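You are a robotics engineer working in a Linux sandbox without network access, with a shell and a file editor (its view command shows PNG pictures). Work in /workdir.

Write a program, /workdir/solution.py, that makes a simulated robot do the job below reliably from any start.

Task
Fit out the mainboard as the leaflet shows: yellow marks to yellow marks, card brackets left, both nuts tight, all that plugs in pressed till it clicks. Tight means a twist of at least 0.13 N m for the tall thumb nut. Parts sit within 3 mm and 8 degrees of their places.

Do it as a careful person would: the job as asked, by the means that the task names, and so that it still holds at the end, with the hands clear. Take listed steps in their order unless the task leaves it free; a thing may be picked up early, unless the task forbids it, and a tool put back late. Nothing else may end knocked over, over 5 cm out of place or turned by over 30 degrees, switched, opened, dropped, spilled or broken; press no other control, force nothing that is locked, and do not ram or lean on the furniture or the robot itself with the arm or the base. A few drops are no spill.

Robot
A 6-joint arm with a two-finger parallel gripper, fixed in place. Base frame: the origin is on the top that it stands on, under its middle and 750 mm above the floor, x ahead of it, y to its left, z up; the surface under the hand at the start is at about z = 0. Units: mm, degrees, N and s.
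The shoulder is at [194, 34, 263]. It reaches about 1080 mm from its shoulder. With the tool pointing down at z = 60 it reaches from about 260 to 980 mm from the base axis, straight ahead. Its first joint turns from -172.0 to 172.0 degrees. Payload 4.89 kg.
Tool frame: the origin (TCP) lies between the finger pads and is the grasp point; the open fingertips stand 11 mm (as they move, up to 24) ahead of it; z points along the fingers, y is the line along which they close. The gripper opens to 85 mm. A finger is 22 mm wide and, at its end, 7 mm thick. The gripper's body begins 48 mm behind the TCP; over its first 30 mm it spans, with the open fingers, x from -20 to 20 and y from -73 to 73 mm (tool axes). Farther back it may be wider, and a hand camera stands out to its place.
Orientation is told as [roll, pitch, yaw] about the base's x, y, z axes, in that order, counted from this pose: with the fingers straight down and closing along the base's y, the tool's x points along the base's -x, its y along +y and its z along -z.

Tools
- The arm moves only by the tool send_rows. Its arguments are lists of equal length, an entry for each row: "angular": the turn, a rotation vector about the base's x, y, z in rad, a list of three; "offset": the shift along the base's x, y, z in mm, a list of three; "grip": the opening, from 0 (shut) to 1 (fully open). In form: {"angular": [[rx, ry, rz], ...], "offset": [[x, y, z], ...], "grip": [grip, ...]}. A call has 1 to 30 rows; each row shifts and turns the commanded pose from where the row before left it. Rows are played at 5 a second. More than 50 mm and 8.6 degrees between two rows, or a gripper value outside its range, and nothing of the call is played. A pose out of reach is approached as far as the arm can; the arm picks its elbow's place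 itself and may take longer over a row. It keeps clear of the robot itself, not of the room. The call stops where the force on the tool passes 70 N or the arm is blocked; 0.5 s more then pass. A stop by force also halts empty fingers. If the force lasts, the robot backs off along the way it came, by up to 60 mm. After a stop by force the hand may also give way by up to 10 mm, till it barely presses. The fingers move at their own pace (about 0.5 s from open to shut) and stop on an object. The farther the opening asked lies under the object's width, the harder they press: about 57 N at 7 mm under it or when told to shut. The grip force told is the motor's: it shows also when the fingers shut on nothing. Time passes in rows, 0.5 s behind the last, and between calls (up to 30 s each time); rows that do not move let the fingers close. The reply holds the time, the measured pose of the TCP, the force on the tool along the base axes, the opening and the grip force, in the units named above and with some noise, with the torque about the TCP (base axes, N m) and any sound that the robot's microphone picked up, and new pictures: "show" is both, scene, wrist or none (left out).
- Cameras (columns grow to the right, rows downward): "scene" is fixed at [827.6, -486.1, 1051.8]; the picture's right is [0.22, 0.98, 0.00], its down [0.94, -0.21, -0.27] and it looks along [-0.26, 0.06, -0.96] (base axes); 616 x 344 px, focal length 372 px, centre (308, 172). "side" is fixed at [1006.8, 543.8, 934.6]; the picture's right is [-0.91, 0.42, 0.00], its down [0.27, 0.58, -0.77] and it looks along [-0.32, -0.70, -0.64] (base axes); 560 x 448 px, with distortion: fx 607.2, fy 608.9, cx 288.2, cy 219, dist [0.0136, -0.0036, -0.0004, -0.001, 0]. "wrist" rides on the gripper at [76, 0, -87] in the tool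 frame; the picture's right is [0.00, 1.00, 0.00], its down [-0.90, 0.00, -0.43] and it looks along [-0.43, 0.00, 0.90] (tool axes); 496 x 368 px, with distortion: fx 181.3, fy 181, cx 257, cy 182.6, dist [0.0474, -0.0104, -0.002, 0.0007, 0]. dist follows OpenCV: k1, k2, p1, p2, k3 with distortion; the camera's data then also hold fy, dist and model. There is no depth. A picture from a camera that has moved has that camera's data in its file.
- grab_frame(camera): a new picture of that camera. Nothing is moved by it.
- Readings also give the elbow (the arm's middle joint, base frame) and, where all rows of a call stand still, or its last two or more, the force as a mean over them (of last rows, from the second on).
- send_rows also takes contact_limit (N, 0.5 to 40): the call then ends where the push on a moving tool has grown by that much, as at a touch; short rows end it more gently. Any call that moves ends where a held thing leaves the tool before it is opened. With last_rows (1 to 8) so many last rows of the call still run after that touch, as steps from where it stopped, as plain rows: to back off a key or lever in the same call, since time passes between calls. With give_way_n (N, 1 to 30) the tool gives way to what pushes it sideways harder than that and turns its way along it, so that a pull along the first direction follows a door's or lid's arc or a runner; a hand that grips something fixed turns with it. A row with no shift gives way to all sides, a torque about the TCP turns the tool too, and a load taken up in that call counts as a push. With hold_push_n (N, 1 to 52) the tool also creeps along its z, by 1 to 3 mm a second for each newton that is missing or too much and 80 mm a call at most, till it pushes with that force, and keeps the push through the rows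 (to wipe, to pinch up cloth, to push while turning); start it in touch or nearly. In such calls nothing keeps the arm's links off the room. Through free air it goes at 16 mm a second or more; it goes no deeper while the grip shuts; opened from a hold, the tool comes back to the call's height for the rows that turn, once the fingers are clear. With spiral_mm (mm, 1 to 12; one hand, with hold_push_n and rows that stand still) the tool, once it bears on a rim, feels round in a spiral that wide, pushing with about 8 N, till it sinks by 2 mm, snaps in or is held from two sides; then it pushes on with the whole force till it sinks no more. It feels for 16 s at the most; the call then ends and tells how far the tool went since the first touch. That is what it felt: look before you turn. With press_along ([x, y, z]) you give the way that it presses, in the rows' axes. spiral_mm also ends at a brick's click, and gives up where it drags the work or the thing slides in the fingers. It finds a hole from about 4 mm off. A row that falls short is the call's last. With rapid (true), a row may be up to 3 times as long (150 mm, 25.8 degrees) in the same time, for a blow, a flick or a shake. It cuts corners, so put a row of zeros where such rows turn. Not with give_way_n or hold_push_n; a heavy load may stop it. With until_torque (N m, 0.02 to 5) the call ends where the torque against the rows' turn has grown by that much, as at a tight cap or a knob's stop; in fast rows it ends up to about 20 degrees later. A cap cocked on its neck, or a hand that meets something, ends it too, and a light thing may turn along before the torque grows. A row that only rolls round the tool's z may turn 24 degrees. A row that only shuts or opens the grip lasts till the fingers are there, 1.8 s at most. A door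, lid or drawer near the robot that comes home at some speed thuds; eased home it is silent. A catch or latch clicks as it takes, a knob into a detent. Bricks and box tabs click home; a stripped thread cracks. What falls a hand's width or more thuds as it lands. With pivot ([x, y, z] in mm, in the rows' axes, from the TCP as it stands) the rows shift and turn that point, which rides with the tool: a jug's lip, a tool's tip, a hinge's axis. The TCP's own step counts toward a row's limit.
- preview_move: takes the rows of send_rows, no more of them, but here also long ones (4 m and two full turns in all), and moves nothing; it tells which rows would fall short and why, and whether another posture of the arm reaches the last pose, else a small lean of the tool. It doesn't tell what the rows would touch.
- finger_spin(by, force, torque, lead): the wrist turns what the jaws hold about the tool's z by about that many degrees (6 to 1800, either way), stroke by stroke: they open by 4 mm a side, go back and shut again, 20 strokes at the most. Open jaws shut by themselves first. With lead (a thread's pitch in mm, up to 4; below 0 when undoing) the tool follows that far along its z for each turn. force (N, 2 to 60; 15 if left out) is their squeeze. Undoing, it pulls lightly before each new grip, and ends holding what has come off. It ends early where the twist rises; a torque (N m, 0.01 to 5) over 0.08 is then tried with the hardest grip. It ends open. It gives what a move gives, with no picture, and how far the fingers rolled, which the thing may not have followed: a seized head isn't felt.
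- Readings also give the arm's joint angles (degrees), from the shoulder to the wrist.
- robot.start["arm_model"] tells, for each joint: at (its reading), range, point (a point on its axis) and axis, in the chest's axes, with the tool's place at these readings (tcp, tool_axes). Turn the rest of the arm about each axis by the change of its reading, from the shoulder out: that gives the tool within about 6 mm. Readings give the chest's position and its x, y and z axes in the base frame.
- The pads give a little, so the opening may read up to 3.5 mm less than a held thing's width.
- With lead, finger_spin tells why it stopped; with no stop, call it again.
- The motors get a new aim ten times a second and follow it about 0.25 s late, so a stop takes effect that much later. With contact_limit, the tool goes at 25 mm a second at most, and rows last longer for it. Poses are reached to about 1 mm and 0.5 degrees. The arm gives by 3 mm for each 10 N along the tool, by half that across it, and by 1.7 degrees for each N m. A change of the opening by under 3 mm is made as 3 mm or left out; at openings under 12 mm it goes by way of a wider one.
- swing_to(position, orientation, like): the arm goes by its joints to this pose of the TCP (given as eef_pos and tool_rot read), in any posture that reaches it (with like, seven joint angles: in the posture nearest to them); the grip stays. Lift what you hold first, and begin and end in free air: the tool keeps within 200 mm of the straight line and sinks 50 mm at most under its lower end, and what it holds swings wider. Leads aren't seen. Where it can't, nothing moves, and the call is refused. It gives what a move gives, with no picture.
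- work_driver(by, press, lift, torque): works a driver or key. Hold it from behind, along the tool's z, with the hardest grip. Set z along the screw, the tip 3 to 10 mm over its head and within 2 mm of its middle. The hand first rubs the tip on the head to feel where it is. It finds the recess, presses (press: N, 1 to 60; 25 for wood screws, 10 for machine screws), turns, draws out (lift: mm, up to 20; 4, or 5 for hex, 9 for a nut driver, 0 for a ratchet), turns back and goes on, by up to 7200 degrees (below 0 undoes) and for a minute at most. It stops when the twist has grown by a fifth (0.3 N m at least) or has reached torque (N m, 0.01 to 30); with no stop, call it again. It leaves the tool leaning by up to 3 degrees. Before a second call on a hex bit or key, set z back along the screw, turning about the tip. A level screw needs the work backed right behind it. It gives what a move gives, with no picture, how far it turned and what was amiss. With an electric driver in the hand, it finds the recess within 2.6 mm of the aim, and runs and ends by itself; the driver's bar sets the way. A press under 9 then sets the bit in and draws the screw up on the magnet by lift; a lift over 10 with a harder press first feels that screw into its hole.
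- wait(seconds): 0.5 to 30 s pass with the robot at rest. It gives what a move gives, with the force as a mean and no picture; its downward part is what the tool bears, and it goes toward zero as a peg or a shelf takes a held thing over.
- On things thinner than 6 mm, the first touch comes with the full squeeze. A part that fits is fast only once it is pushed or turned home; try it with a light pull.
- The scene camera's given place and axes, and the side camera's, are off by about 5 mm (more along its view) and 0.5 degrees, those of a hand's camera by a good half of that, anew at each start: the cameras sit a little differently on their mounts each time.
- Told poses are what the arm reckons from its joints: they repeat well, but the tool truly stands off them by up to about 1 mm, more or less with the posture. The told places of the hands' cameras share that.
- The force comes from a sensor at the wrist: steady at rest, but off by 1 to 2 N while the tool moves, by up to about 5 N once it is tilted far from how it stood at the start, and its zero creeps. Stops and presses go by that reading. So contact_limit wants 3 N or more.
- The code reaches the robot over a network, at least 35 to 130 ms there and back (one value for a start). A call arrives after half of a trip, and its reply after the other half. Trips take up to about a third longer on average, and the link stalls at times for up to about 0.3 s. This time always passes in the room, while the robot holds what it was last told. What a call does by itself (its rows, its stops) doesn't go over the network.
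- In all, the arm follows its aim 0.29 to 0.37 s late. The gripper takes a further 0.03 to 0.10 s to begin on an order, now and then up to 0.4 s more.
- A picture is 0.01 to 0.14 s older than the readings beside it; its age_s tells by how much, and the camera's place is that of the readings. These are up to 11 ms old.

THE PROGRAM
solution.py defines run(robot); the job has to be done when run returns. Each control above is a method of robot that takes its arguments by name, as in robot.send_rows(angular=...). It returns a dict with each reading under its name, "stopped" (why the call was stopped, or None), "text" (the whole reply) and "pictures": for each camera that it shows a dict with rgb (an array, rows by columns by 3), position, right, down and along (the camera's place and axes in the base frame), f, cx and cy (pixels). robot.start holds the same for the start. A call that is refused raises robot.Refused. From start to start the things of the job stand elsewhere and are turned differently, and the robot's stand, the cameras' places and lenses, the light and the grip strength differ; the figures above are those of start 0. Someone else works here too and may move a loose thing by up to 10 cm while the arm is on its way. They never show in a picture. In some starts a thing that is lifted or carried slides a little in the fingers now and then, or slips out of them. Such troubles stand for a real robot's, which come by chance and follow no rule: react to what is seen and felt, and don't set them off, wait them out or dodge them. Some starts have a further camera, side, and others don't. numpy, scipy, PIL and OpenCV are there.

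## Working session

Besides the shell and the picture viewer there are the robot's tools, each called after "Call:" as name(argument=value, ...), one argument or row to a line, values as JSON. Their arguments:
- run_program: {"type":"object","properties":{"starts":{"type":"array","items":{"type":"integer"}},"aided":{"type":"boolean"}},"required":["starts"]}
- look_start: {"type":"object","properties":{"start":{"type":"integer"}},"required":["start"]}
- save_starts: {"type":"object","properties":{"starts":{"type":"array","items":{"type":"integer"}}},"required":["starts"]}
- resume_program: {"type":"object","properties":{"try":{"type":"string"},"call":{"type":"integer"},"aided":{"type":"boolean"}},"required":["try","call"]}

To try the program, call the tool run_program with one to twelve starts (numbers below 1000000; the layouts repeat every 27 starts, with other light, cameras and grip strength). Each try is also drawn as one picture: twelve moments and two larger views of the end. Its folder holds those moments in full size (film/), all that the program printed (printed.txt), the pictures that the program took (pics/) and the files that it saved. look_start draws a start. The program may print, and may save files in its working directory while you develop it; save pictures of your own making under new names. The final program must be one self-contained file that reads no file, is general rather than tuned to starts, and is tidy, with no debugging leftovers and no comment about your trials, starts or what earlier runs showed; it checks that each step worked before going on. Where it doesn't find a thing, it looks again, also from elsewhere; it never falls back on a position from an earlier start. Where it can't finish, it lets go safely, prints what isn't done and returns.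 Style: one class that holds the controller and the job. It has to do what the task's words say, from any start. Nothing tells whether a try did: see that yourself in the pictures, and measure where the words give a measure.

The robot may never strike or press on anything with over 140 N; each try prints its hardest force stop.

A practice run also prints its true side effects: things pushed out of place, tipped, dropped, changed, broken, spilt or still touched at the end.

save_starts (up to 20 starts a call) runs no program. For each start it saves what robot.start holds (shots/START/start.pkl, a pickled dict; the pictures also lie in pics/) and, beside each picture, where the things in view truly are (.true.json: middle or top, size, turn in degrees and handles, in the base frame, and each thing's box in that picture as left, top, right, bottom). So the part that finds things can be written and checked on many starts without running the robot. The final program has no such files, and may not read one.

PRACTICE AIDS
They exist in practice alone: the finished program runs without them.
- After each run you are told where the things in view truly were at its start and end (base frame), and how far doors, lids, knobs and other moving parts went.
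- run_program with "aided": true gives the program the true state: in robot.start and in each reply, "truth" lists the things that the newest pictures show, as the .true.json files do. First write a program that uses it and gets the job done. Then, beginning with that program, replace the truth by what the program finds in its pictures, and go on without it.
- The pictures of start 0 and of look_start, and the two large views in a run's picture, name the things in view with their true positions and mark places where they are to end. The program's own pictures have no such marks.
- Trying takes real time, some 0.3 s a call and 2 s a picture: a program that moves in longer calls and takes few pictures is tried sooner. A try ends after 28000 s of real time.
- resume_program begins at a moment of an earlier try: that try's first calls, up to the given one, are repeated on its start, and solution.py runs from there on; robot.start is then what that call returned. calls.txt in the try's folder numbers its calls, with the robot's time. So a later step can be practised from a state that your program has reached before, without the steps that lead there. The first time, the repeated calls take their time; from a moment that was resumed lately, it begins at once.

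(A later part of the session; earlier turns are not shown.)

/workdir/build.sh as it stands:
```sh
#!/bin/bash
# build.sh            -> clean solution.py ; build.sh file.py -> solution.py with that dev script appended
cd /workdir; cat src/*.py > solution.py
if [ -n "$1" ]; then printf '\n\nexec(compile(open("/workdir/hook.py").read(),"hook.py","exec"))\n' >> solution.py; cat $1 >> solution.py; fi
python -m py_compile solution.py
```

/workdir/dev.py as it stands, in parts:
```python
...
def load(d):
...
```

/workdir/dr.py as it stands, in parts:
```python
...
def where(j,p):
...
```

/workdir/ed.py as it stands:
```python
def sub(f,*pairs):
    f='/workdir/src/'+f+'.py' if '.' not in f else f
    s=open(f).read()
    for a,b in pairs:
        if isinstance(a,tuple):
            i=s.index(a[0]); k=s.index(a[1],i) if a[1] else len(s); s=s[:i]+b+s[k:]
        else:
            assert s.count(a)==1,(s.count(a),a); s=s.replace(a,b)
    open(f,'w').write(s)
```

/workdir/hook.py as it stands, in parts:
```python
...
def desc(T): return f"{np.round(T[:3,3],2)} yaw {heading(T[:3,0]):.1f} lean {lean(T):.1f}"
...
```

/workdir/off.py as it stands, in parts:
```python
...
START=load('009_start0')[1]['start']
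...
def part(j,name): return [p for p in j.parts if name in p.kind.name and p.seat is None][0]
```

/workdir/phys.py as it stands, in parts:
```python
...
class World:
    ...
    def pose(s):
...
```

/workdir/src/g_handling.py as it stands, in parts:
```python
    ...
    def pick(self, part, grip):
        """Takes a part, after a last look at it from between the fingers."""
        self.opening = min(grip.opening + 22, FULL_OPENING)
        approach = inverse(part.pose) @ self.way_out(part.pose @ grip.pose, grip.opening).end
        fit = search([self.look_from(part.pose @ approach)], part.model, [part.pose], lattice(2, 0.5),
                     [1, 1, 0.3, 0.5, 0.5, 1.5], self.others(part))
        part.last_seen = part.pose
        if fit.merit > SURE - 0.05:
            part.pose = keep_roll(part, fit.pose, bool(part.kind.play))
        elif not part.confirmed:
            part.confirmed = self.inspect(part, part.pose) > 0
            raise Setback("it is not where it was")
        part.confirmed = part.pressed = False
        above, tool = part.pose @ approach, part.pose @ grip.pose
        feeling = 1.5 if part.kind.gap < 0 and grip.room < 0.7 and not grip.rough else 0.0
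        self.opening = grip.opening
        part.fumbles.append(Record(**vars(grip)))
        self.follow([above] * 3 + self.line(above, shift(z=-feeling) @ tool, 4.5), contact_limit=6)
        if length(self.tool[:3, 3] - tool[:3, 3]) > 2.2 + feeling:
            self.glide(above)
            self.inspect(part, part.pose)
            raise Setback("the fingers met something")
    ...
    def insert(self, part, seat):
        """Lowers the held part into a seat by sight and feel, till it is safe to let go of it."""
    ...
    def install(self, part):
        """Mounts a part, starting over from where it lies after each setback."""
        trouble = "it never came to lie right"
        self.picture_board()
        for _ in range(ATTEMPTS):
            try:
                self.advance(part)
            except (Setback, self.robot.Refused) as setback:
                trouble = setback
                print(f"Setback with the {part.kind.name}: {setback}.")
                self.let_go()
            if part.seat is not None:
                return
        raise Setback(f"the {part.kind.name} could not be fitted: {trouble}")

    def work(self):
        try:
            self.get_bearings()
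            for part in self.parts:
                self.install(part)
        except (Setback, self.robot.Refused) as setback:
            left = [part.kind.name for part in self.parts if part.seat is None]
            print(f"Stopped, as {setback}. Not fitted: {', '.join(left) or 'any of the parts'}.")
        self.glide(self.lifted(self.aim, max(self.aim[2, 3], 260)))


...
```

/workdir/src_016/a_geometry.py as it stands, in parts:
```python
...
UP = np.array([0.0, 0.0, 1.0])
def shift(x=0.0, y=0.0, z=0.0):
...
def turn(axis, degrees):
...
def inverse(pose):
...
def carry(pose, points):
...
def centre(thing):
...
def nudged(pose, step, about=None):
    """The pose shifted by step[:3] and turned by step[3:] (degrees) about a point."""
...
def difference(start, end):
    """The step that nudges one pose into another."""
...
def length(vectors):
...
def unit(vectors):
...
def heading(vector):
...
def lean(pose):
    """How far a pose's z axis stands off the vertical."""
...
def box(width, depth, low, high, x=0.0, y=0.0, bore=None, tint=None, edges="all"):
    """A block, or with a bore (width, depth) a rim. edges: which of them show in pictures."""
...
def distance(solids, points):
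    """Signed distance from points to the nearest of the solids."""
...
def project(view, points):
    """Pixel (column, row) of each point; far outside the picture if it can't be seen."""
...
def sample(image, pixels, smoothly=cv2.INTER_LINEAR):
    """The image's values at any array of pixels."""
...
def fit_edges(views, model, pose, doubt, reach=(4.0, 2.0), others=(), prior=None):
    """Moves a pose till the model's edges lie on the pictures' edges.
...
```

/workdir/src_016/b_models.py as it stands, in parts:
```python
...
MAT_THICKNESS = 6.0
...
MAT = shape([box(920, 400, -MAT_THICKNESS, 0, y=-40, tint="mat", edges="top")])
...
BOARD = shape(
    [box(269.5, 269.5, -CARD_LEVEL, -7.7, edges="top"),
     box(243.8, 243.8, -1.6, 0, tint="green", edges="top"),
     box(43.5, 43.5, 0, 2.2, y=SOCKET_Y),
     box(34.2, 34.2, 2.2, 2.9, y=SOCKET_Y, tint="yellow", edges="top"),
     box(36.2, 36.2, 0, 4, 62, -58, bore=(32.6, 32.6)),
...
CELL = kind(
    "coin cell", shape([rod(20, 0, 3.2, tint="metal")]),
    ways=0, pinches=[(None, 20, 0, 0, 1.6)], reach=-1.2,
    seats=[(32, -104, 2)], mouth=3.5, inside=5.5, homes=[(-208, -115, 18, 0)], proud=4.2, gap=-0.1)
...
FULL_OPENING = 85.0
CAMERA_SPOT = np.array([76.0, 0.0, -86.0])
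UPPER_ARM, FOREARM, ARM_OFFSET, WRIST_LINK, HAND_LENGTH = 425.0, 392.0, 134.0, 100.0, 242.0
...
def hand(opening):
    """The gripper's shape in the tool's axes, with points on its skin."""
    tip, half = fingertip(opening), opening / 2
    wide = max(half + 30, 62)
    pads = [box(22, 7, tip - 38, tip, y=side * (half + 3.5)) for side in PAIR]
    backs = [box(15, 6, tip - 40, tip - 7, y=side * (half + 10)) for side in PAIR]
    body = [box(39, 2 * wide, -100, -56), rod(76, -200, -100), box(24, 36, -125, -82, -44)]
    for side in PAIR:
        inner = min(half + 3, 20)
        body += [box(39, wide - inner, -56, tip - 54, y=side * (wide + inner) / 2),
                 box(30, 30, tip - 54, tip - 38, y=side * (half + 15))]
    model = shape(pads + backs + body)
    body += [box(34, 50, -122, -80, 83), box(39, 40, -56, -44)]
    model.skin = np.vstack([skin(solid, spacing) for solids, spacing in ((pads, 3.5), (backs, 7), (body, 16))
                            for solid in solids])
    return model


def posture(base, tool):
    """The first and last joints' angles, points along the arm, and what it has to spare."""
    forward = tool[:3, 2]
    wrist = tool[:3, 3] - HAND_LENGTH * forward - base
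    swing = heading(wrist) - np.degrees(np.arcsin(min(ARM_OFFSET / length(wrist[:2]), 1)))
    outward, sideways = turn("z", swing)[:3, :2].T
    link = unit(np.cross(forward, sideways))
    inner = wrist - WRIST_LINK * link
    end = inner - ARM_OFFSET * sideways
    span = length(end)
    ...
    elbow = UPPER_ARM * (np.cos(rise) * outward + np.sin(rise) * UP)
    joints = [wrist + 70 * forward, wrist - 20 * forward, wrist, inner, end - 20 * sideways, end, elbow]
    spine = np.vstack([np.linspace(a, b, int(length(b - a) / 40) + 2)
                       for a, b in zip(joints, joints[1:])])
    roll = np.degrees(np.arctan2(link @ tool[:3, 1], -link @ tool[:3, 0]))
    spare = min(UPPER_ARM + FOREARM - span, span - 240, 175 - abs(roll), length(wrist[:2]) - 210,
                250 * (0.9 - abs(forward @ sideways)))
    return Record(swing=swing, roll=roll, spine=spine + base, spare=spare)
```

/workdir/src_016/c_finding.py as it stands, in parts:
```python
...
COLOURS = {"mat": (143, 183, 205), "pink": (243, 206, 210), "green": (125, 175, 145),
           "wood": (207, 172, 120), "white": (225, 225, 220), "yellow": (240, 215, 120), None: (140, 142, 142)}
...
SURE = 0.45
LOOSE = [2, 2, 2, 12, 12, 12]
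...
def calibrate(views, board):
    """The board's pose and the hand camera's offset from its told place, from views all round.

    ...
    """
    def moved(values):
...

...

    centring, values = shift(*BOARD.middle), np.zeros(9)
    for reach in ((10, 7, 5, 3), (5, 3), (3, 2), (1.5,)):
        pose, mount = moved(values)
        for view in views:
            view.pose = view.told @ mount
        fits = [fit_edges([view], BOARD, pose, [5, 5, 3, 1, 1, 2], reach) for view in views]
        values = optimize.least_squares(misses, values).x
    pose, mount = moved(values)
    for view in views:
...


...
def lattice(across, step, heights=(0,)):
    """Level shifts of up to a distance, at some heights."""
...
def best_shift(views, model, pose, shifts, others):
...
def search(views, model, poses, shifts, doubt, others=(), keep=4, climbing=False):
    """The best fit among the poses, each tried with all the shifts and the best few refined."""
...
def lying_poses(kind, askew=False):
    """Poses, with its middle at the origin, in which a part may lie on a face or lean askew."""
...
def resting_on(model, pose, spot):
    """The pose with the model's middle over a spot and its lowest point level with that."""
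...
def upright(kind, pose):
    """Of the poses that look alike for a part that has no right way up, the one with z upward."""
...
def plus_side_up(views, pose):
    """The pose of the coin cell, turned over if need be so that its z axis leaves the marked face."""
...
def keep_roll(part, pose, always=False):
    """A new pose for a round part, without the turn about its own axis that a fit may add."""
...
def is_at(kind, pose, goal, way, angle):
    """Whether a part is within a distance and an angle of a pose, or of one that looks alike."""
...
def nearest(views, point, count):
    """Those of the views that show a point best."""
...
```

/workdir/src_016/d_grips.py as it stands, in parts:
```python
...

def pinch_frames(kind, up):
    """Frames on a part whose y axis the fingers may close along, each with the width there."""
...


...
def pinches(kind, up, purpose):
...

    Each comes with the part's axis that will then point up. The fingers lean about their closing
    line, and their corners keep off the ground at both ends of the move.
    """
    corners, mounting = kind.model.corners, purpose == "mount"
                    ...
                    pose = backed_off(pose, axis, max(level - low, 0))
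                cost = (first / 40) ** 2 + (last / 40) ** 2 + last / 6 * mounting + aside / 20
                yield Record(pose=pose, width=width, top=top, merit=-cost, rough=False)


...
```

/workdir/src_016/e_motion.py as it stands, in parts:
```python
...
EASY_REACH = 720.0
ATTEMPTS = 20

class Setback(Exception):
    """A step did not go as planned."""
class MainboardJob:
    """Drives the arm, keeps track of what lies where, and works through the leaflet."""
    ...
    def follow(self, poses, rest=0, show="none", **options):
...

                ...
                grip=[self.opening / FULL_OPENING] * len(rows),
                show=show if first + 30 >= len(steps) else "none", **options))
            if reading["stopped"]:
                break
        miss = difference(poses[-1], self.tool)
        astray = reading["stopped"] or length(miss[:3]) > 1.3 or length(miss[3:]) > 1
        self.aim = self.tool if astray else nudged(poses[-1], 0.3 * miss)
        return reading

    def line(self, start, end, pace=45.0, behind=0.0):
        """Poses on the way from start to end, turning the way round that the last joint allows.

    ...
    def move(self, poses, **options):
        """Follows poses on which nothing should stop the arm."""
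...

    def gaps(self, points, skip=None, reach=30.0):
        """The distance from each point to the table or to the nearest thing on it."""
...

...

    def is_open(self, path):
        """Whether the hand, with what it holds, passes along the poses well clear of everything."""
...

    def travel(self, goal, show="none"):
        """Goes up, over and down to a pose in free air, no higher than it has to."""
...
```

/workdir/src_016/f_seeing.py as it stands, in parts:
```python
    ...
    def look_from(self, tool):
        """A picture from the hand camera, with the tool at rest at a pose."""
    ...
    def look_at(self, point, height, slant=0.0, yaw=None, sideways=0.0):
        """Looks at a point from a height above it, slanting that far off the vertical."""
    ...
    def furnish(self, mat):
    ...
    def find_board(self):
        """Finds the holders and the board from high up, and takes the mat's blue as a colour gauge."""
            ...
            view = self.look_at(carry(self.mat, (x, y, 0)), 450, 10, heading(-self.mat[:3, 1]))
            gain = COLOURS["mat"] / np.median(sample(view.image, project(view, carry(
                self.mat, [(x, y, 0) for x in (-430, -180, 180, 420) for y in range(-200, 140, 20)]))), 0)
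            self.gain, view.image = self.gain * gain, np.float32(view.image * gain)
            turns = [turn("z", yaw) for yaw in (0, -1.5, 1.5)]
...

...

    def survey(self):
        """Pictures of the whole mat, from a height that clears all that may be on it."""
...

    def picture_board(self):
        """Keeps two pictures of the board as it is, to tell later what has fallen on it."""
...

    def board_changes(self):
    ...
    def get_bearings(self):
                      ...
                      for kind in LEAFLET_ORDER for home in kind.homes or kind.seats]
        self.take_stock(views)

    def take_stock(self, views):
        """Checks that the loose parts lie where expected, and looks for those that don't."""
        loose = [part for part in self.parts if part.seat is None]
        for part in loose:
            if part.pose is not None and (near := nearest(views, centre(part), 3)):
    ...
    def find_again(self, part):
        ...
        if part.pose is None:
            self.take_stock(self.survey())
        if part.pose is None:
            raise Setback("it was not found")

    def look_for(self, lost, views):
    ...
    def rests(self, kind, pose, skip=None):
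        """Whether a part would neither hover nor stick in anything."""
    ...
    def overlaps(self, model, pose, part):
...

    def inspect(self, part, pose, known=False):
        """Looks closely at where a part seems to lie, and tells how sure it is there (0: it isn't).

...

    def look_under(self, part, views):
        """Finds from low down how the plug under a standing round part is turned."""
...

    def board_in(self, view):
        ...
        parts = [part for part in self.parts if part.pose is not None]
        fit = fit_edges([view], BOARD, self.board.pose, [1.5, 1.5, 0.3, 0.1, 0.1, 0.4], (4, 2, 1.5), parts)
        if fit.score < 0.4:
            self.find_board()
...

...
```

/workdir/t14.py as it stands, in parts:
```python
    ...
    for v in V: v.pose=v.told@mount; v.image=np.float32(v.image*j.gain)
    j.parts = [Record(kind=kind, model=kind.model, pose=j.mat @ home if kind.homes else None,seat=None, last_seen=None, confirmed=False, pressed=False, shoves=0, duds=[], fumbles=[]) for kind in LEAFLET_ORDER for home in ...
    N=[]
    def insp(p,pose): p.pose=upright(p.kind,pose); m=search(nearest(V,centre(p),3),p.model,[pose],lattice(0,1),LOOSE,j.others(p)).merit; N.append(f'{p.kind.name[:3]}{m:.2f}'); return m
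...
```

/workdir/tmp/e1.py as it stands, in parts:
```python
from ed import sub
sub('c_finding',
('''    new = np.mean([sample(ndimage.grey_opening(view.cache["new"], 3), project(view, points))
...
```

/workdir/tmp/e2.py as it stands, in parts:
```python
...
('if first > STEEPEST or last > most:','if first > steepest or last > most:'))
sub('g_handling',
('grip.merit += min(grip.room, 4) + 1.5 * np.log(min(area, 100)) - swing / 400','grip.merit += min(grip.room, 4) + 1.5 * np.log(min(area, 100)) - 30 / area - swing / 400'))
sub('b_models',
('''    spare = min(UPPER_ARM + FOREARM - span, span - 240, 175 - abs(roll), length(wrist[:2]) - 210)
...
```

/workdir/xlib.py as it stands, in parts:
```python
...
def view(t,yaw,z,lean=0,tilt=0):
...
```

View /workdir/v/a.png

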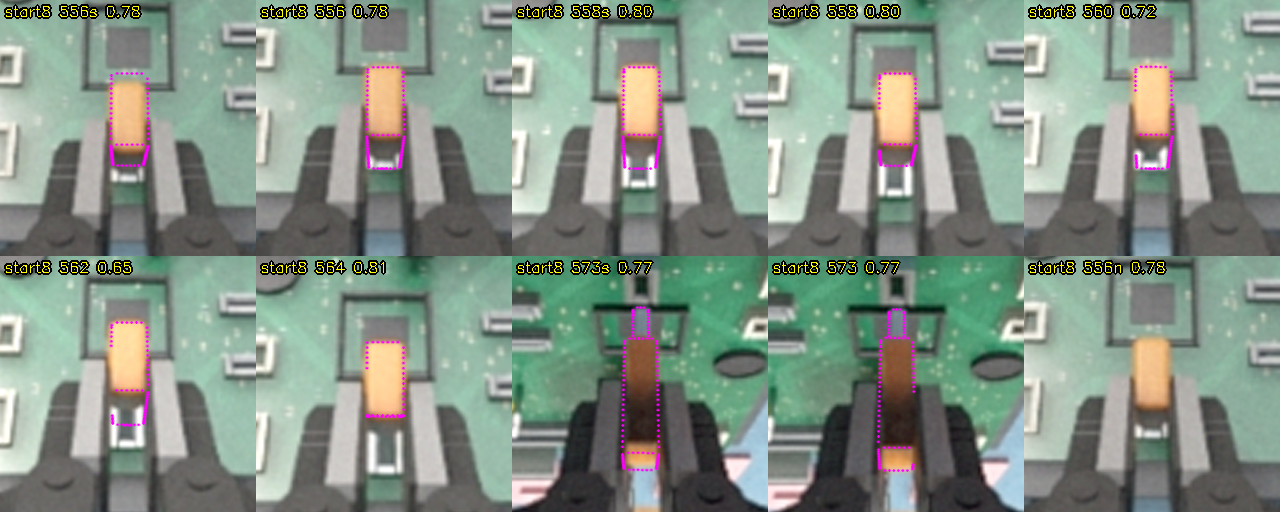

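```bash
cd /workdir; cat > tmp/e3.py <<'E'
from ed import sub
sub('b_models',
('''    body += [box(34, 50, -122, -80, 83), box(39, 40, -56, -44)]
''','''    body += [box(34, 50, -122, -80, 83), box(39, 40, -56, -44)]
    model.bulk = pads + backs + body
'''),
('''    """The first and last joints' angles, points along the arm, and what it has to spare."""''',
 '''    """The first and last joints' angles, balls that enclose the arm, and what it has to spare."""'''),
(('''    joints = [wrist + 70 * forward''','''    roll = np.degrees(np.arctan2(link'''),
'''    joints = [wrist - 20 * forward, wrist, inner, end - 20 * sideways, end, elbow]
    spine = np.vstack([np.linspace(a, b, int(length(b - a) / 40) + 2)
                       for a, b in zip(joints, joints[1:])] + [wrist + 35 * forward, wrist + 70 * forward])
    girth = np.r_[np.full(len(spine) - 2, 80), 60, 50]
'''),
('spine=spine + base, spare=spare','spine=spine + base, girth=girth, spare=spare'))
sub('e_motion',
('''                show=show if first + 30 >= len(steps) else "none", **options))
            if reading["stopped"]:
                break
''','''                show=show if first + 30 >= len(steps) else "none", **options))
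            if reading["stopped"]:
                break
'''),
('''        self.aim = self.tool if astray else nudged(poses[-1], 0.3 * miss)
        return reading
''','''        self.aim = self.tool if astray else nudged(poses[-1], 0.3 * miss)
        if "leant on" in reading["text"] and poses[-1][2, 3] < poses[0][2, 3]:
            raise Setback("the arm touched something")
        return reading
'''),
(('''    def gaps(self, points''','''    def is_open('''),
'''    def obstacles(self, skip):
        return [thing for thing in self.fixtures + self.parts
                if thing is not skip and thing is not self.held and thing.pose is not None]

    def gaps(self, points, skip=None, reach=30.0):
        """The distance from each point to the table or to the nearest thing on it."""
        least = points[:, 2] - (self.mat[2, 3] - MAT_THICKNESS)
        for thing in self.obstacles(skip):
            local, model = carry(inverse(thing.pose), points), thing.model
            near = (np.abs(local - model.middle) < model.half + reach).all(1)
            if near.any():
                least[near] = np.minimum(least[near], distance(model.solids, local[near]))
        return least

    def room_for(self, tool, opening, skip=None, spare=13, reach=18.0):
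        """The clearance of hand and arm with the tool at a pose, if the arm can get there."""
        arm, gripper = posture(self.base, tool), hand(round(opening))
        if arm.spare < spare:
            return -np.inf
        corners = carry(inverse(tool), np.vstack(
            [carry(thing.pose, thing.model.corners) for thing in self.obstacles(skip)] + [1e4 * UP]))
        corners = corners[(np.abs(corners - gripper.middle) < gripper.half + (55, reach, reach)).all(1)]
        return min(self.gaps(carry(tool, gripper.skin), skip, reach).min(),
                   distance(gripper.bulk, corners).min(initial=np.inf),
                   (self.gaps(arm.spine, reach=arm.girth.max() + reach) - arm.girth).min())

'''))
sub('d_grips',
('''                cost = (first / 40) ** 2 + (last / 40) ** 2 + last / 6 * mounting + aside / 20
''','''                end_on = max(unit(carry(pose, CAMERA_SPOT) - kind.model.middle)[2] - 0.86, 0)
                cost = (first / 40) ** 2 + (last / 40) ** 2 + (last / 6 + 30 * end_on) * mounting + aside / 20
'''),
('''    line, and their corners keep off the ground at both ends of the move.
''','''    line, and their corners keep off the ground at both ends of the move. A part is best mounted
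    with the fingers upright, and not seen end on by the camera.
'''),
('''def pinch_frames(''','''def lookalikes(kind):
    """The turns of a part, in its own axes, after which it looks much the same but isn't."""
    bulk = shift(*max(kind.model.solids, key=lambda solid: solid.half.prod()).middle)
    if kind.bladed:
        turns = [np.eye(4)] + [turn(axis, 180) for axis in "xyz"]
    else:
        turns = [turn("z", yaw) for yaw in np.arange(0, 360 / (kind.ways or 360), 15 if kind.play else 90)]
    return [bulk @ spin @ inverse(bulk) for spin in turns]


def pinch_frames('''))
sub('c_finding',
('''    for reach in ((10, 7, 5, 3), (5, 3), (3, 2), (1.5,)):
''','''    for astray, reach in ((26, (5, 3)), (8, (5, 3)), (0, (3, 2)), (0, (1.5,))):
'''),
('''        fits = [fit_edges([view], BOARD, pose, [5, 5, 3, 1, 1, 2], reach) for view in views]
        values = optimize.least_squares(misses, values).x
''','''        starts = [best_shift([view], BOARD, pose, lattice(astray, 1.5), ()).pose for view in views]
        fits = [fit_edges([view], BOARD, start, [5, 5, 3, 1, 1, 2], reach) for view, start in zip(views, starts)]
        values = optimize.least_squares(misses, values, loss="soft_l1", f_scale=5).x
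'''))
sub('f_seeing',
('''            gain = COLOURS["mat"] / np.median(sample(view.image, project(view, carry(
                self.mat, [(x, y, 0) for x in (-430, -180, 180, 420) for y in range(-200, 140, 20)]))), 0)
''','''            colours = sample(view.image, project(view, carry(self.mat, lattice(1, 0.04) * MAT.half + MAT.middle)))
            ranked = colours[np.argsort((colours[:, 0] - colours[:, 2]) / (colours.sum(1) + 30))]
            gain = COLOURS["mat"] / np.median(ranked[:len(ranked) // 3], 0)
'''),
(('''    def survey(self):''','''    def picture_board('''),
'''    def survey(self, aside=0.0):
        """Pictures of the whole mat, from a height that clears all that may be on it."""
        self.opening = FULL_OPENING
        return [self.look_at(carry(self.mat, (x + aside, y + aside, 0)), 250, 0, heading(-self.mat[:3, 1]))
                for number, x in enumerate((470, 290, 110, -120, -330))
                for y in (125, -65, -255)[::1 if number % 2 else -1]]

'''),
('''seat=None, last_seen=None, confirmed=False, pressed=False, shoves=0, duds=[],
                             fumbles=[])''','''seat=None, last_seen=None, pressed=False, shoves=0, searches=0, duds=[], fumbles=[])'''),
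('''        self.take_stock(views)

    def take_stock(self, views):
        """Checks that the loose parts lie where expected, and looks for those that don't."""
        loose = [part for part in self.parts if part.seat is None]
''','''        self.take_stock(views, [part for part in self.parts if part.pose is None])

    def take_stock(self, views, wanted):
        """Checks that the loose parts lie where expected; looks for those that don't, and the wanted."""
        loose = wanted + [part for part in self.parts if part.seat is None and part.pose is not None]
'''),
('''            self.take_stock(self.survey())
        if part.pose is None:
            raise Setback("it was not found")
''','''            self.take_stock(self.survey(SURVEY_OFFSETS[part.searches]), [part])
        if part.pose is None:
            part.searches += 1
            raise Setback("it was not found")
'''),
(('''    def inspect(self, part''','''    def look_under('''),
'''    def examine(self, part, pose, known):
        """The best fit of a part near a pose, in close pictures from three sides."""
        part.pose, kind, model = pose, part.kind, part.model
        middle = centre(part)
        self.opening = FULL_OPENING
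        views = [self.look_at(middle, 135 + model.radius / 2, slant, sideways=sideways)
                 for slant, sideways in ((0, 0.45), (28, 0), (0, -0.45))]
        if np.abs(carry(inverse(self.board.pose), middle)[:2]).max() < BOARD.half[0]:
            views += self.board_changes()
        others = self.others(part)
        poses = [pose] if known else [pose @ spin for spin in lookalikes(kind)]
        fit = search(views, model, poses, lattice(4, 1, (-2, 0, 2)), LOOSE, others, len(poses))
        if known and kind.play:
            fit.pose = keep_roll(part, fit.pose, True)
        foot, step = middle * (1, 1, 0) + UP * carry(pose, model.corners)[:, 2].min(), 2 + model.radius / 40
        for askew in (False, True):
            if fit.merit < SURE + 0.12 or not known and not askew and lean(fit.pose) > 135:
                poses = [shift(*middle) @ lying if askew else resting_on(model, lying, foot)
                         for lying in lying_poses(kind, askew)]
                shifts = lattice(3 * step, step, step * np.arange(-2, 3)) if askew else lattice(
                    10, 1.5, (-3, 0, 3))
                other = search(views, model, poses, shifts, LOOSE, others, 6, askew)
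                if other.rank > fit.rank + 0.03:
                    fit, known = other, False
        return Record(**vars(fit), views=views, known=known, moved=length(carry(fit.pose, model.middle) - middle))

    def inspect(self, part, pose, known=False):
        """Looks closely at where a part seems to lie, and tells how sure it is there (0: it isn't).

        known: it was put there, so that its turn about its own axis is no question.
        """
        kind, fit = part.kind, self.examine(part, pose, known)
        if fit.moved > 12 and fit.merit > SURE - 0.1:
            fit = self.examine(part, fit.pose, False)
        twin = any(self.overlaps(kind.model, fit.pose, other) for other in self.parts
                   if other.kind is kind and other is not part)
        if twin or fit.merit < (SURE - 0.03 if self.rests(kind, fit.pose, part) else SURE + 0.2):
            part.pose = None
            return 0.0
        part.pose = plus_side_up(fit.views, fit.pose) if kind is CELL else upright(kind, fit.pose)
        if kind.play and not fit.known and lean(part.pose) < 15:
            self.look_under(part, fit.views)
        return fit.merit

'''),
('''        fit = fit_edges([view], BOARD, self.board.pose, [1.5, 1.5, 0.3, 0.1, 0.1, 0.4], (4, 2, 1.5), parts)
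''','''        doubt = [1.5, 1.5, 0.3, 0.1, 0.1, 0.4]
        fit = fit_edges([view], BOARD, self.board.pose, doubt, (4, 2, 1.5), parts)
        if fit.score < 0.5:
            wider = search([view], BOARD, [self.board.pose], lattice(26, 1.5), doubt, parts)
            fit = wider if wider.score > fit.score + 0.1 else fit
'''))
sub('g_handling',
(('''        fit = search([self.look_from(part.pose @ approach)]''','''        above, tool = part.pose @ approach'''),
'''        part.last_seen = expected = part.pose
        fit = search([self.look_from(expected @ approach)], part.model, [expected], lattice(2, 0.5),
                     [1, 1, 0.3, 0.5, 0.5, 1.5], self.others(part))
        if fit.merit > SURE - 0.05:
            part.pose = keep_roll(part, fit.pose, bool(part.kind.play))
        elif self.inspect(part, expected, known=True) and is_at(part.kind, part.pose, expected, 1.5, 5):
            part.pose, self.opening = expected, grip.opening
            self.travel(expected @ approach)
        else:
            raise Setback("it is not where it was")
        part.pressed = False
'''),
('''            if part.seat is not None:
                return
        raise Setback(f"the''','''            if part.seat is not None:
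                return
            if part.searches == len(SURVEY_OFFSETS):
                break
        raise Setback(f"the'''),
('''            self.get_bearings()
            for part''','''            try:
                self.get_bearings()
            except Setback as setback:
                print(f"Looking round once more, as {setback}.")
                self.get_bearings()
            for part'''))
sub('e_motion' if 'ATTEMPTS = 20' in open('src/e_motion.py').read() else 'd_grips',('ATTEMPTS = 20','ATTEMPTS = 25\nSURVEY_OFFSETS = (0, 45, -45)'))
E
python tmp/e3.py && ./build.sh && cat t11.py t14.py | head -70
```

```text
from dev import *
CAL=pickle.load(open('cal.pkl','rb'))
def scene(d):
    V,x=load(d); mount,B,M=CAL[d]; j=MainboardJob(Record(start=x['start'])); j.board.pose=B; j.furnish(M)
    for kind in LEAFLET_ORDER: j.parts += [Record(kind=kind, model=kind.model, pose=None, seat=None, confirmed=False, last_seen=None, pressed=False, shoves=0, duds=[], fumbles=[]) for _ in kind.seats]
    for p,P in zip(j.parts,pickle.load(open(f'tmp/{d}.pkl','rb'))): p.pose=P
    return j
def chain(j,p):
    o=f'  {p.kind.name[:7]} L{lean(p.pose):.0f}'
    for k in range(5):
        t=time.time()
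        try: plan=j.plan_for(p)
        except Setback: o+=' NONE'; break
        w='M' if plan.goal.seat is not None else f'S{lean(plan.goal.pose):.0f}'
        a,b=p.pose@plan.grip.pose,plan.goal.pose@plan.grip.pose; g=plan.grip
        o+=f' {w}[{180-lean(a):.0f}>{180-lean(b):.0f} r{j.room_around(a,g,p):.1f},{j.room_around(b,g,p):.1f} a{len(pad_contact(p.model,g.pose,g.width))/4:.0f} {time.time()-t:.0f}s]'
        j.tool=b; p.pose=plan.goal.pose
        if w=='M': p.seat=plan.goal.seat; p.pose=j.board.pose@p.seat; break
        if w!='H':
            if p.model.half[2]<2.5: p.pose=place(*centre(p),heading(p.pose[:3,0]))
            p.pose=shift(z=j.mat[2,3]-carry(p.pose,p.model.corners)[:,2].min())@p.pose
    return o
if __name__=='__main__':
  for d in [SURVEYS[int(k)] for k in sys.argv[1:]]:
    j=scene(d); print(d); t0=time.time()
    for p in j.parts:
        if p.pose is not None: print(chain(j,p),end=';',flush=True)
    print(round(time.time()-t0))
from dev import *
import dev
CAL=pickle.load(open('cal.pkl','rb'))
for d in [SURVEYS[int(k)] for k in sys.argv[1:]]:
    V,x=load(d); mount,B,M=CAL[d]; t0=time.time()
    j=MainboardJob(Record(start=x['start'])); j.furnish(M); j.look_at=lambda *a:V[0]; j.find_board(); j.board.pose=B; j.furnish(M); V=V[5:]
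    for v in V: v.pose=v.told@mount; v.image=np.float32(v.image*j.gain)
    j.parts = [Record(kind=kind, model=kind.model, pose=j.mat @ home if kind.homes else None,seat=None, last_seen=None, confirmed=False, pressed=False, shoves=0, duds=[], fumbles=[]) for kind in LEAFLET_ORDER for home in kind.homes or kind.seats]
    N=[]
    def insp(p,pose): p.pose=upright(p.kind,pose); m=search(nearest(V,centre(p),3),p.model,[pose],lattice(0,1),LOOSE,j.others(p)).merit; N.append(f'{p.kind.name[:3]}{m:.2f}'); return m
    j.inspect=insp; j.take_stock(V)
    old=pickle.load(open(f'tmp/{d}.pkl','rb')); o=''
    for p in j.parts:
        if p.pose is None: o+=f' MISSING {p.kind.name};'; continue
        ds=[length(carry(P,p.model.middle)-centre(p)) for q,P in zip(j.parts,old) if q.kind is p.kind and P is not None]
        if not ds or min(ds)>3: o+=f' {p.kind.name} at {carry(inverse(M),centre(p)).round()} lean {lean(p.pose):.0f} d={np.round(ds)};'
    print(d,f'{time.time()-t0:.0f}s',N,o,flush=True)
```

```bash
cd /workdir; cat > tmp/tc.py <<'E'
import sys; sys.path.insert(0,'/workdir')
from off import *
CAL=pickle.load(open('cal.pkl','rb'))
for d in sys.argv[1:]:
    V,x=load(d); t=time.time(); j=MainboardJob(Record(start=START)); hi=[v for v in V[:6] if v.tool[2,3]>300]; n=len(hi)
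    j.furnish(hi[0].mat if hasattr(hi[0],'mat') else CAL[d][2]); it=iter(hi)
    def la(*a):
        v=next(it); v.pose=v.told; return v
    j.look_at=la
    try: j.find_board()
    except StopIteration: print(d,'needs more views'); continue
    used=n-len(list(it)); V=V[n:n+19]
    for v in V: v.pose=v.told
    B=j.board.pose.copy(); B[2,3]=22.6
    c=calibrate(V[:4]+nearest(V[4:],B[:3,3],4),B)
    print(d,'views',used,'gain',j.gain.round(2),f'score {c.score:.2f}',desc(c.pose),difference(np.eye(4),c.mount).round(2),f'{time.time()-t:.0f}s',flush=True)
E
export OMP_NUM_THREADS=1; (python tmp/tc.py 016_start11 016_start4 016_start15 015_start2 015_start7 015_start9 015_start39 014_start3 014_start101 013_start1 013_start16 013_start17 2>&1 > tmp/a.txt & python t11.py 0 1 3 4 5 6 7 8 9 > tmp/b.txt 2>&1; wait); cat tmp/a.txt; grep -h calibrated runs/016_start{4,15}/log.txt runs/015*/log.txt; python - <<'E'
import re
for l in open('/workdir/tmp/b.txt'):
    print(l.strip() if len(l)<40 or 'Error' in l else ';'.join(s for s in l.strip().split(';') if 'S9' in s or 'S0' in s and 'spacer' not in s or 'NONE' in s or 'proc' in s or not re.search(r'M\[',s))[:700])
E
```

```text
Still running in the background as job /tmp/bash_jobs.1000/810973b9259d (pid 8108).
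```

```bash
cd /workdir; cat tmp/a.txt; cut -c1-1500 tmp/b.txt; ps aux | grep python | head -5
```

```text
016_start11 views 1 gain [0.94 0.93 0.93] score 0.61 [ 574.6  -311.65   22.6 ] yaw 86.7 lean 0.0 [-2.73  4.43  2.28  0.09 -0.39 -0.31] 6s
016_start4 views 1 gain [1.05 1.04 1.03] score 0.72 [ 595.6 -350.7   22.6] yaw 90.0 lean 0.0 [ 2.57 -0.72 -1.73  0.31  0.    0.1 ] 6s
016_start15 views 1 gain [1.07 1.09 1.07] score 0.71 [ 595.73 -355.34   22.6 ] yaw 89.7 lean 0.0 [ 2.51  2.02  3.05 -0.13  0.03  0.06] 6s
015_start2 views 1 gain [1.09 1.13 1.15] score 0.68 [ 546.61 -400.2    22.6 ] yaw 90.1 lean 0.0 [-2.49 -1.59 -1.67  0.03  0.35 -0.08] 6s
015_start7 views 1 gain [1.13 1.14 1.12] score 0.72 [ 595.85 -349.71   22.6 ] yaw 90.0 lean 0.0 [-2.89 -2.14  2.95 -0.24 -0.07  0.03] 6s
015_start9 views 1 gain [1.02 1.01 0.97] score 0.64 [ 545.73 -399.26   22.6 ] yaw 90.0 lean 0.0 [ 0.28  1.66  0.16 -0.46  0.21  0.19] 6s
015_start39 views 1 gain [1.12 1.16 1.2 ] score 0.67 [ 486.76 -410.33   22.6 ] yaw -91.9 lean 0.0 [-3.46  0.1   1.27 -0.15  0.13  0.07] 7s
014_start3 views 1 gain [1.11 1.09 1.07] score 0.70 [ 585.93 -428.04   22.6 ] yaw -91.1 lean 0.0 [-1.86 -0.91 -3.44 -0.25 -0.12  0.28] 6s
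014_start101 views 1 gain [1.01 1.09 1.15] score 0.65 [ 545.61 -400.56   22.6 ] yaw 90.0 lean 0.0 [-1.26 -0.45 -0.52  0.24  0.1   0.12] 6s
013_start1 views 1 gain [1.12 1.14 1.12] score 0.72 [ 545.18 -362.38   22.6 ] yaw -92.1 lean 0.0 [ 1.27 -2.97 -2.08  0.11 -0.03  0.05] 6s
013_start16 views 1 gain [1.29 1.28 1.32] score 0.70 [ 596.33 -400.6    22.6 ] yaw 90.0 lean 0.0 [-1.53 -1.96 -1.1  -0.06 -0.02  0.15] 6s
013_start17 views 1 gain [0.82 0.89 0.92] score 0.68 [ 496.12 -450.91   22.6 ] yaw 90.0 lean 0.0 [-2.71 -0.82  3.64 -0.21  0.09 -0.02] 6s
008_start1
  process L0 M[12>12 r6.6,0.6 a18 1s];  spacer L0 M[0>0 r2.9,3.0 a60 10s];  spacer L2 M[2>0 r2.4,3.0 a60 13s];  socket  L0 M[0>0 r8.4,1.4 a110 1s];  heat si L1 M[1>0 r20.2,18.2 a374 1s];  thumb n L90 S0[50>42 r1.8,1.2 a82 1s] M[0>0 r32.0,8.4 a105 0s];  thumb n L91 S0[43>48 r0.9,13.2 a105 1s] M[0>0 r32.0,4.8 a105 0s];  fan L1 M[1>0 r5.9,2.3 a286 2s];  memory  L0 M[0>0 r34.2,5.6 a341 4s];  memory  L0 M[0>0 r33.8,2.1 a341 4s];  memory  L1 M[1>0 r33.7,5.6 a341 4s];  memory  L1 M[1>0 r33.6,2.1 a341 3s];  coin ce L0 M[15>15 r4.0,0.7 a16 27s];  chipset L0 M[9>9 r12.8,2.0 a184 1s];  boot st L2 M[3>3 r36.5,5.4 a176 2s];  power s L179 S90[44>45 r1.0,1.0 a138 1s] S0[45>45 r1.1,1.0 a144 1s] M[15>15 r11.6,3.5 a126 1s];  beeper L94 S0[43>51 r0.9,1.0 a60 1s] M[18>18 r15.0,3.8 a56 11s];  graphic L1 M[12>12 r1.0,30.3 a216 1s];  sound c L2 M[18>18 r18.0,0.7 a456 3s];  network L2 S0[2>0 r63.9,56.4 a282 8s] M[33>33 r1.1,2.4 a45 4s];107
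008_start3
  process L1 S0[30>29 r1.9,1.0 a32 22s] M[0>0 r-0.0,1.0 a33 2s];  spacer L1 M[1>0 r2.8,3.0 a60 10s];  spacer L0 M[6>6 r2.9,3.0 a51 5s];  socket  L0 M[12>12 r5.5,1.4 a61 1s];  heat si L1 M[1>0 r20.7,18.2 a374 1s];  thumb n L89 S90[1>0 r6.8,1.3 a102 1s] S0[45>45 r1.1,1.3 a112 1s] M[0>0 r32.0,8.4 a105 0s];  thumb n L89 S0[38>54 r1.2,12.2 a56 1s] M[0>0 r32.0,8.4 a105 0s];  fan L1 M[1>0 r12.1,2.3 a286 2s];  memory  L1 M[1>0 r33.6,5.6 a341 4s];  memory  L1 M[1>0 r33.4,2.1 a341 4s];  memory  L0 M[0>0 r34.0,5.6 a341 4s];  memory  L1 M[1>0 r33.7,2.1 a341 3s];  coin ce L1 M[16>15 r3.9,0.7 a16 23s];  chipset L0 M[6>6 r12.6,2.0 a196 2s];  boot st L3 M[7>6 r36.5,14.9 a171 2s];  power s L92 S0[47>45 r0.9,1.0 a104 1s] M[18>18 r15.0,3.3 a123 1s];  beeper L92 S0[47>45 r0.9,1.0 a56 2s] M[21>21 r15.0,3.8 a55 12s];  graphic L2 M[10>9 r1.0,30.7 a158 1s];  sound c L2 M[27>27 r1.4,7.2 a90 2s];  network L2 S0[15>15 r30.3,24.4 a338 22s] M[30>30 r2.6,0.5 a102 3s];133
009_start0
  process L0 M[9>9 r6.6,0.6 a24 1s];  spacer L1 M[1>0 r3.3,3.0 a60 9s];  spacer L1 M[16>15 r3.1,3.0 a45 25s];  socket  L0 M[6>6 r8.8,1.4 a85 2s];  heat si L2 M[3>3 r19.7,18.2 a362 1s];  thumb n L91 S0[40>51 r0.9,22.7 a102 1s] M[0>0 r32.0,4.8 a105 0s];  thumb n L87 S90[0>3 r2.7,2.9 a62 17s] S90[0>0 r3.0,2.9 a56 27s] S90[0>0 r3.0,2.9 a56 26s] S90[0>0 r3.0,2.9 a56 25s] S90[0>0 r3.0,2.9 a56 25s];  fan L0 M[0>0 r12.2,2.3 a286 1s];  memory  L1 M[1>0 r33.8,4.1 a341 3s];  memory  L0 M[0>0 r33.6,2.1 a341 3s];  memory  L1 M[3>3 r33.4,5.4 a329 3s];  memory  L1 M[1>0 r33.4,2.1 a341 3s];  coin ce L0 M[0>0 r4.0,0.7 a24 16s];  chipset L1 M[1>0 r12.5,2.0 a220 1s];  boot st L2 M[2>0 r36.3,14.5 a360 2s];  power s L93 S90[3>3 r2.7,3.6 a124 1s] S0[45>45 r1.1,1.0 a116 0s] M[0>0 r15.0,3.1 a154 1s];  beeper L89 S90[1>5 r0.9,1.0 a38 1s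] S0[54>36 r1.1,1.0 a66 1s] M[0>0 r15.0,3.6 a69 7s];  graphic L2 M[10>9 r0.9,30.5 a193 1s];  sound c L2 M[2>0 r24.4,7.1 a506 2s];  network L2 M[2>0 r54.0,2.1 a506 3s];210
009_start5
  process L2 M[11>12 r6.0,0.6 a18 1s];  spacer L2 M[2>3 r3.8,3.0 a54 8s];  spacer L1 M[14>15 r3.5,3.0 a45 24s];  socket  L0 M[6>6 r8.3,1.4 a85 1s];  heat si L2 M[4>3 r13.8,18.2 a362 1s];  thumb n L72 S0[39>33 r2.5,15.9 a107 2s] M[0>0 r32.0,4.8 a105 0s];  thumb n L96 S90[6>0 r3.2,13.9 a102 27s] S90[0>0 r3.0,2.9 a56 27s] S90[0>0 r3.0,2.9 a56 24s] S90[0>0 r3.0,2.9 a56 23s] S90[0>0 r3.0,2.9 a56 23s];  fan L1 M[1>0 r12.1,2.3 a286 1s];  memory  L0 M[0>0 r33.5,3.5 a341 3s];  memory  L0 M[0>0 r33.5,2.1 a341 3s];  memory  L0 M[0>0 r34.1,3.9 a341 3s];  memory  L1 M[1>0 r33.9,2.1 a341 3s];  coin ce L1 M[1>0 r4.0,0.7 a24 15s];  chipset L175 S90[42>45 r0.9,1.0 a226 1s] S0[39>51 r1.4,1.0 a202 1s] M[0>0 r12.0,2.0 a220 1s];  boot st L2 M[2>0 r36.3,14.5 a180 2s];  power s L91 S0[46>45 r0.9,1.0 a109 0s] M[3>3 r3.7,3.3 a146 1s];  beeper L88 S0[49>39 r0.9,1.3 a62 1s] M[0>0 r8.2,3.6 a69 7s];  graphic L2 M[10>9 r1.0,30.7 a148 1s];  sound c L2 M[2>0 r24.5,7.2 a506 2s];  network L2 M[2>0 r53.5,2.2 a506 2s];211
009_start12
  process L0 M[15>15 r6.7,0.6 a14 0s];  spacer L0 M[0>0 r3.0,3.0 a60 8s];  socket  L0 M[0>0 r8.5,1.4 a110 1s];  heat si L1 M[1>0 r19.9,18.2 a374 1s];  thumb n L91 S0[53>39 r1.6,8.2 a81 1s] M[0>0 r29.9,8.4 a105 0s];  thumb n L88 S0[36>54 r1.2,14.4 a64 1s] M[0>0 r27.6,8.4 a105 0s];  fan L0 M[0>0 r6.0,2.3 a286 2s];  memory  L1 M[1>0 r4.7,5.6 a341 4s];  memory  L1 M[1>0 r34.2,2.1 a341 3s];  memory  L1 M[1>0 r33.2,5.6 a341 3s];  memory  L1 M[1>0 r33.1,2.1 a341 3s];  coin ce L1 M[18>18 r4.0,0.7 a16 27s];  chipset L1 M[6>6 r6.0,2.0 a196 2s];  boot st L2 M[7>6 r36.0,14.9 a171 2s];  power s L96 S0[48>48 r0.9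,1.0 a100 1s] M[18>18 r5.8,3.3 a123 2s];  beeper L91 S0[49>42 r0.8,1.0 a64 1s] M[21>21 r15.0,3.8 a55 10s];  graphic L2 M[9>9 r0.9,30.7 a178 1s];  sound c L3 M[27>27 r1.7,7.1 a214 2s];  network L2 S0[2>0 r28.4,56.3 a286 6s] M[15>15 r1.2,2.2 a108 3s];84
009_start13
  process L2 M[9>9 r3.4,0.6 a24 1s];  spacer L2 M[2>0 r2.8,3.0 a60 10s];  spacer L2 M[14>15 r3.1,3.0 a45 19s];  socket  L0 M[6>6 r8.3,1.4 a85 1s];  heat si L2 M[3>3 r14.1,18.2 a362 1s];  thumb n L97 S90[0>7 r3.3,1.3 a67 2s] S0[45>45 r1.1,7.1 a112 1s] M[0>0 r32.0,4.8 a105 0s];
agent     8237  0.0  0.0   4320  2612 ?        S    06:59   0:00 grep python
```

```bash
cd /workdir; kill -- -$(cat /tmp/bash_jobs.1000/810973b9259d/pid); cat > tmp/e4.py <<'E'
from ed import sub
sub('b_models',
(('''    joints = [wrist - 20 * forward''','''    roll = np.degrees(np.arctan2(link'''),
'''    joints = [wrist + 70 * forward, wrist - 20 * forward, wrist, inner, end - 20 * sideways, end, elbow]
    spine = np.vstack([np.linspace(a, b, int(length(b - a) / 40) + 2)
                       for a, b in zip(joints, joints[1:])])
    low_forearm = (length(spine - end) < ARM_OFFSET + 1) & (spine[:, 2] + base[2] < 200)
'''),
('girth=girth,','girth=np.where(low_forearm, 80, 50),\n                 '))
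sub('t11.py',('confirmed=False, ','searches=0, '))
E
python tmp/e4.py; ./build.sh; cat > tmp/f.py <<'E'
import re,sys
for f in sys.argv[1:]:
  for l in open(f):
    if len(l)<30 or 'Error' in l: print(l.strip()); continue
    print('   ',';'.join(re.sub(r' r[-\d.,]+| \d+s','',s) for s in l.strip().split(';') if 'S9' in s or 'NONE' in s or 'proc' in s or not re.search(r'M\[',s) or re.search(r'M\[\d+>[1-9]\d',s))[:600])
E
export OMP_NUM_THREADS=1; (timeout 560 python t11.py 0 1 3 4 5 6 7 > tmp/a.txt 2>&1 & timeout 560 python t11.py 8 9 10 11 12 2 > tmp/b.txt 2>&1; wait); python tmp/f.py tmp/a.txt tmp/b.txt
```

```text
008_start1
    process L0 M[12>12 a18];  power s L179 S90[44>45 a138] S0[45>45 a144] M[9>9 a134];83
008_start3
    process L1 M[22>21 a11];  thumb n L89 S90[1>0 a102] S0[45>45 a112] M[0>0 a105];  beeper L92 S0[47>45 a56] M[12>12 a59];84
009_start0
    process L0 M[9>9 a24];  power s L93 S90[3>3 a124] S0[45>45 a116] M[0>0 a154];  beeper L89 S90[1>5 a38] S0[54>36 a66] M[0>0 a69];85
009_start5
    process L2 M[11>12 a18];  chipset L175 S90[42>45 a226] S90[0>0 a216] S0[45>45 a225] M[0>0 a220];84
009_start12
    process L0 M[15>15 a14];  beeper L91 S0[49>42 a64] M[12>12 a59];70
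009_start13
    process L2 M[9>9 a24];  thumb n L97 S90[0>7 a67] S0[45>45 a112] M[0>0 a105];  chipset L178 S90[43>45 a236] S0[45>45 a225] M[0>0 a220];  beeper L90 S90[0>1 a37] S0[54>36 a66] M[0>0 a69];83
009_start17
    process L1 M[12>12 a18];
009_start20
    process L1 M[11>12 a18];  spacer L1 M[13>12 a47];58
009_start25
    process L0 M[12>12 a18];  thumb n L179 S90[44>45 a92] S0[45>45 a112] M[0>0 a105];  chipset L179 S90[45>45 a236] S0[48>42 a118] M[0>0 a220];  beeper L178 S90[55>33 a57] S0[54>36 a66] M[0>0 a69];103
009_start31
    process L2 M[10>12 a18];  power s L89 S90[1>3 a57] S0[45>45 a144] M[0>0 a154];85
009_start34
    process L2 M[10>12 a18];  thumb n L98 S90[15>7 a0] S0[45>45 a112] M[0>0 a105];67
009_start14
    process L0 M[0>0 a33];  chipset L179 S90[45>45 a58] S0[48>42 a119] M[0>0 a220];72
008_start10
    process L1 M[9>9 a24];78
```

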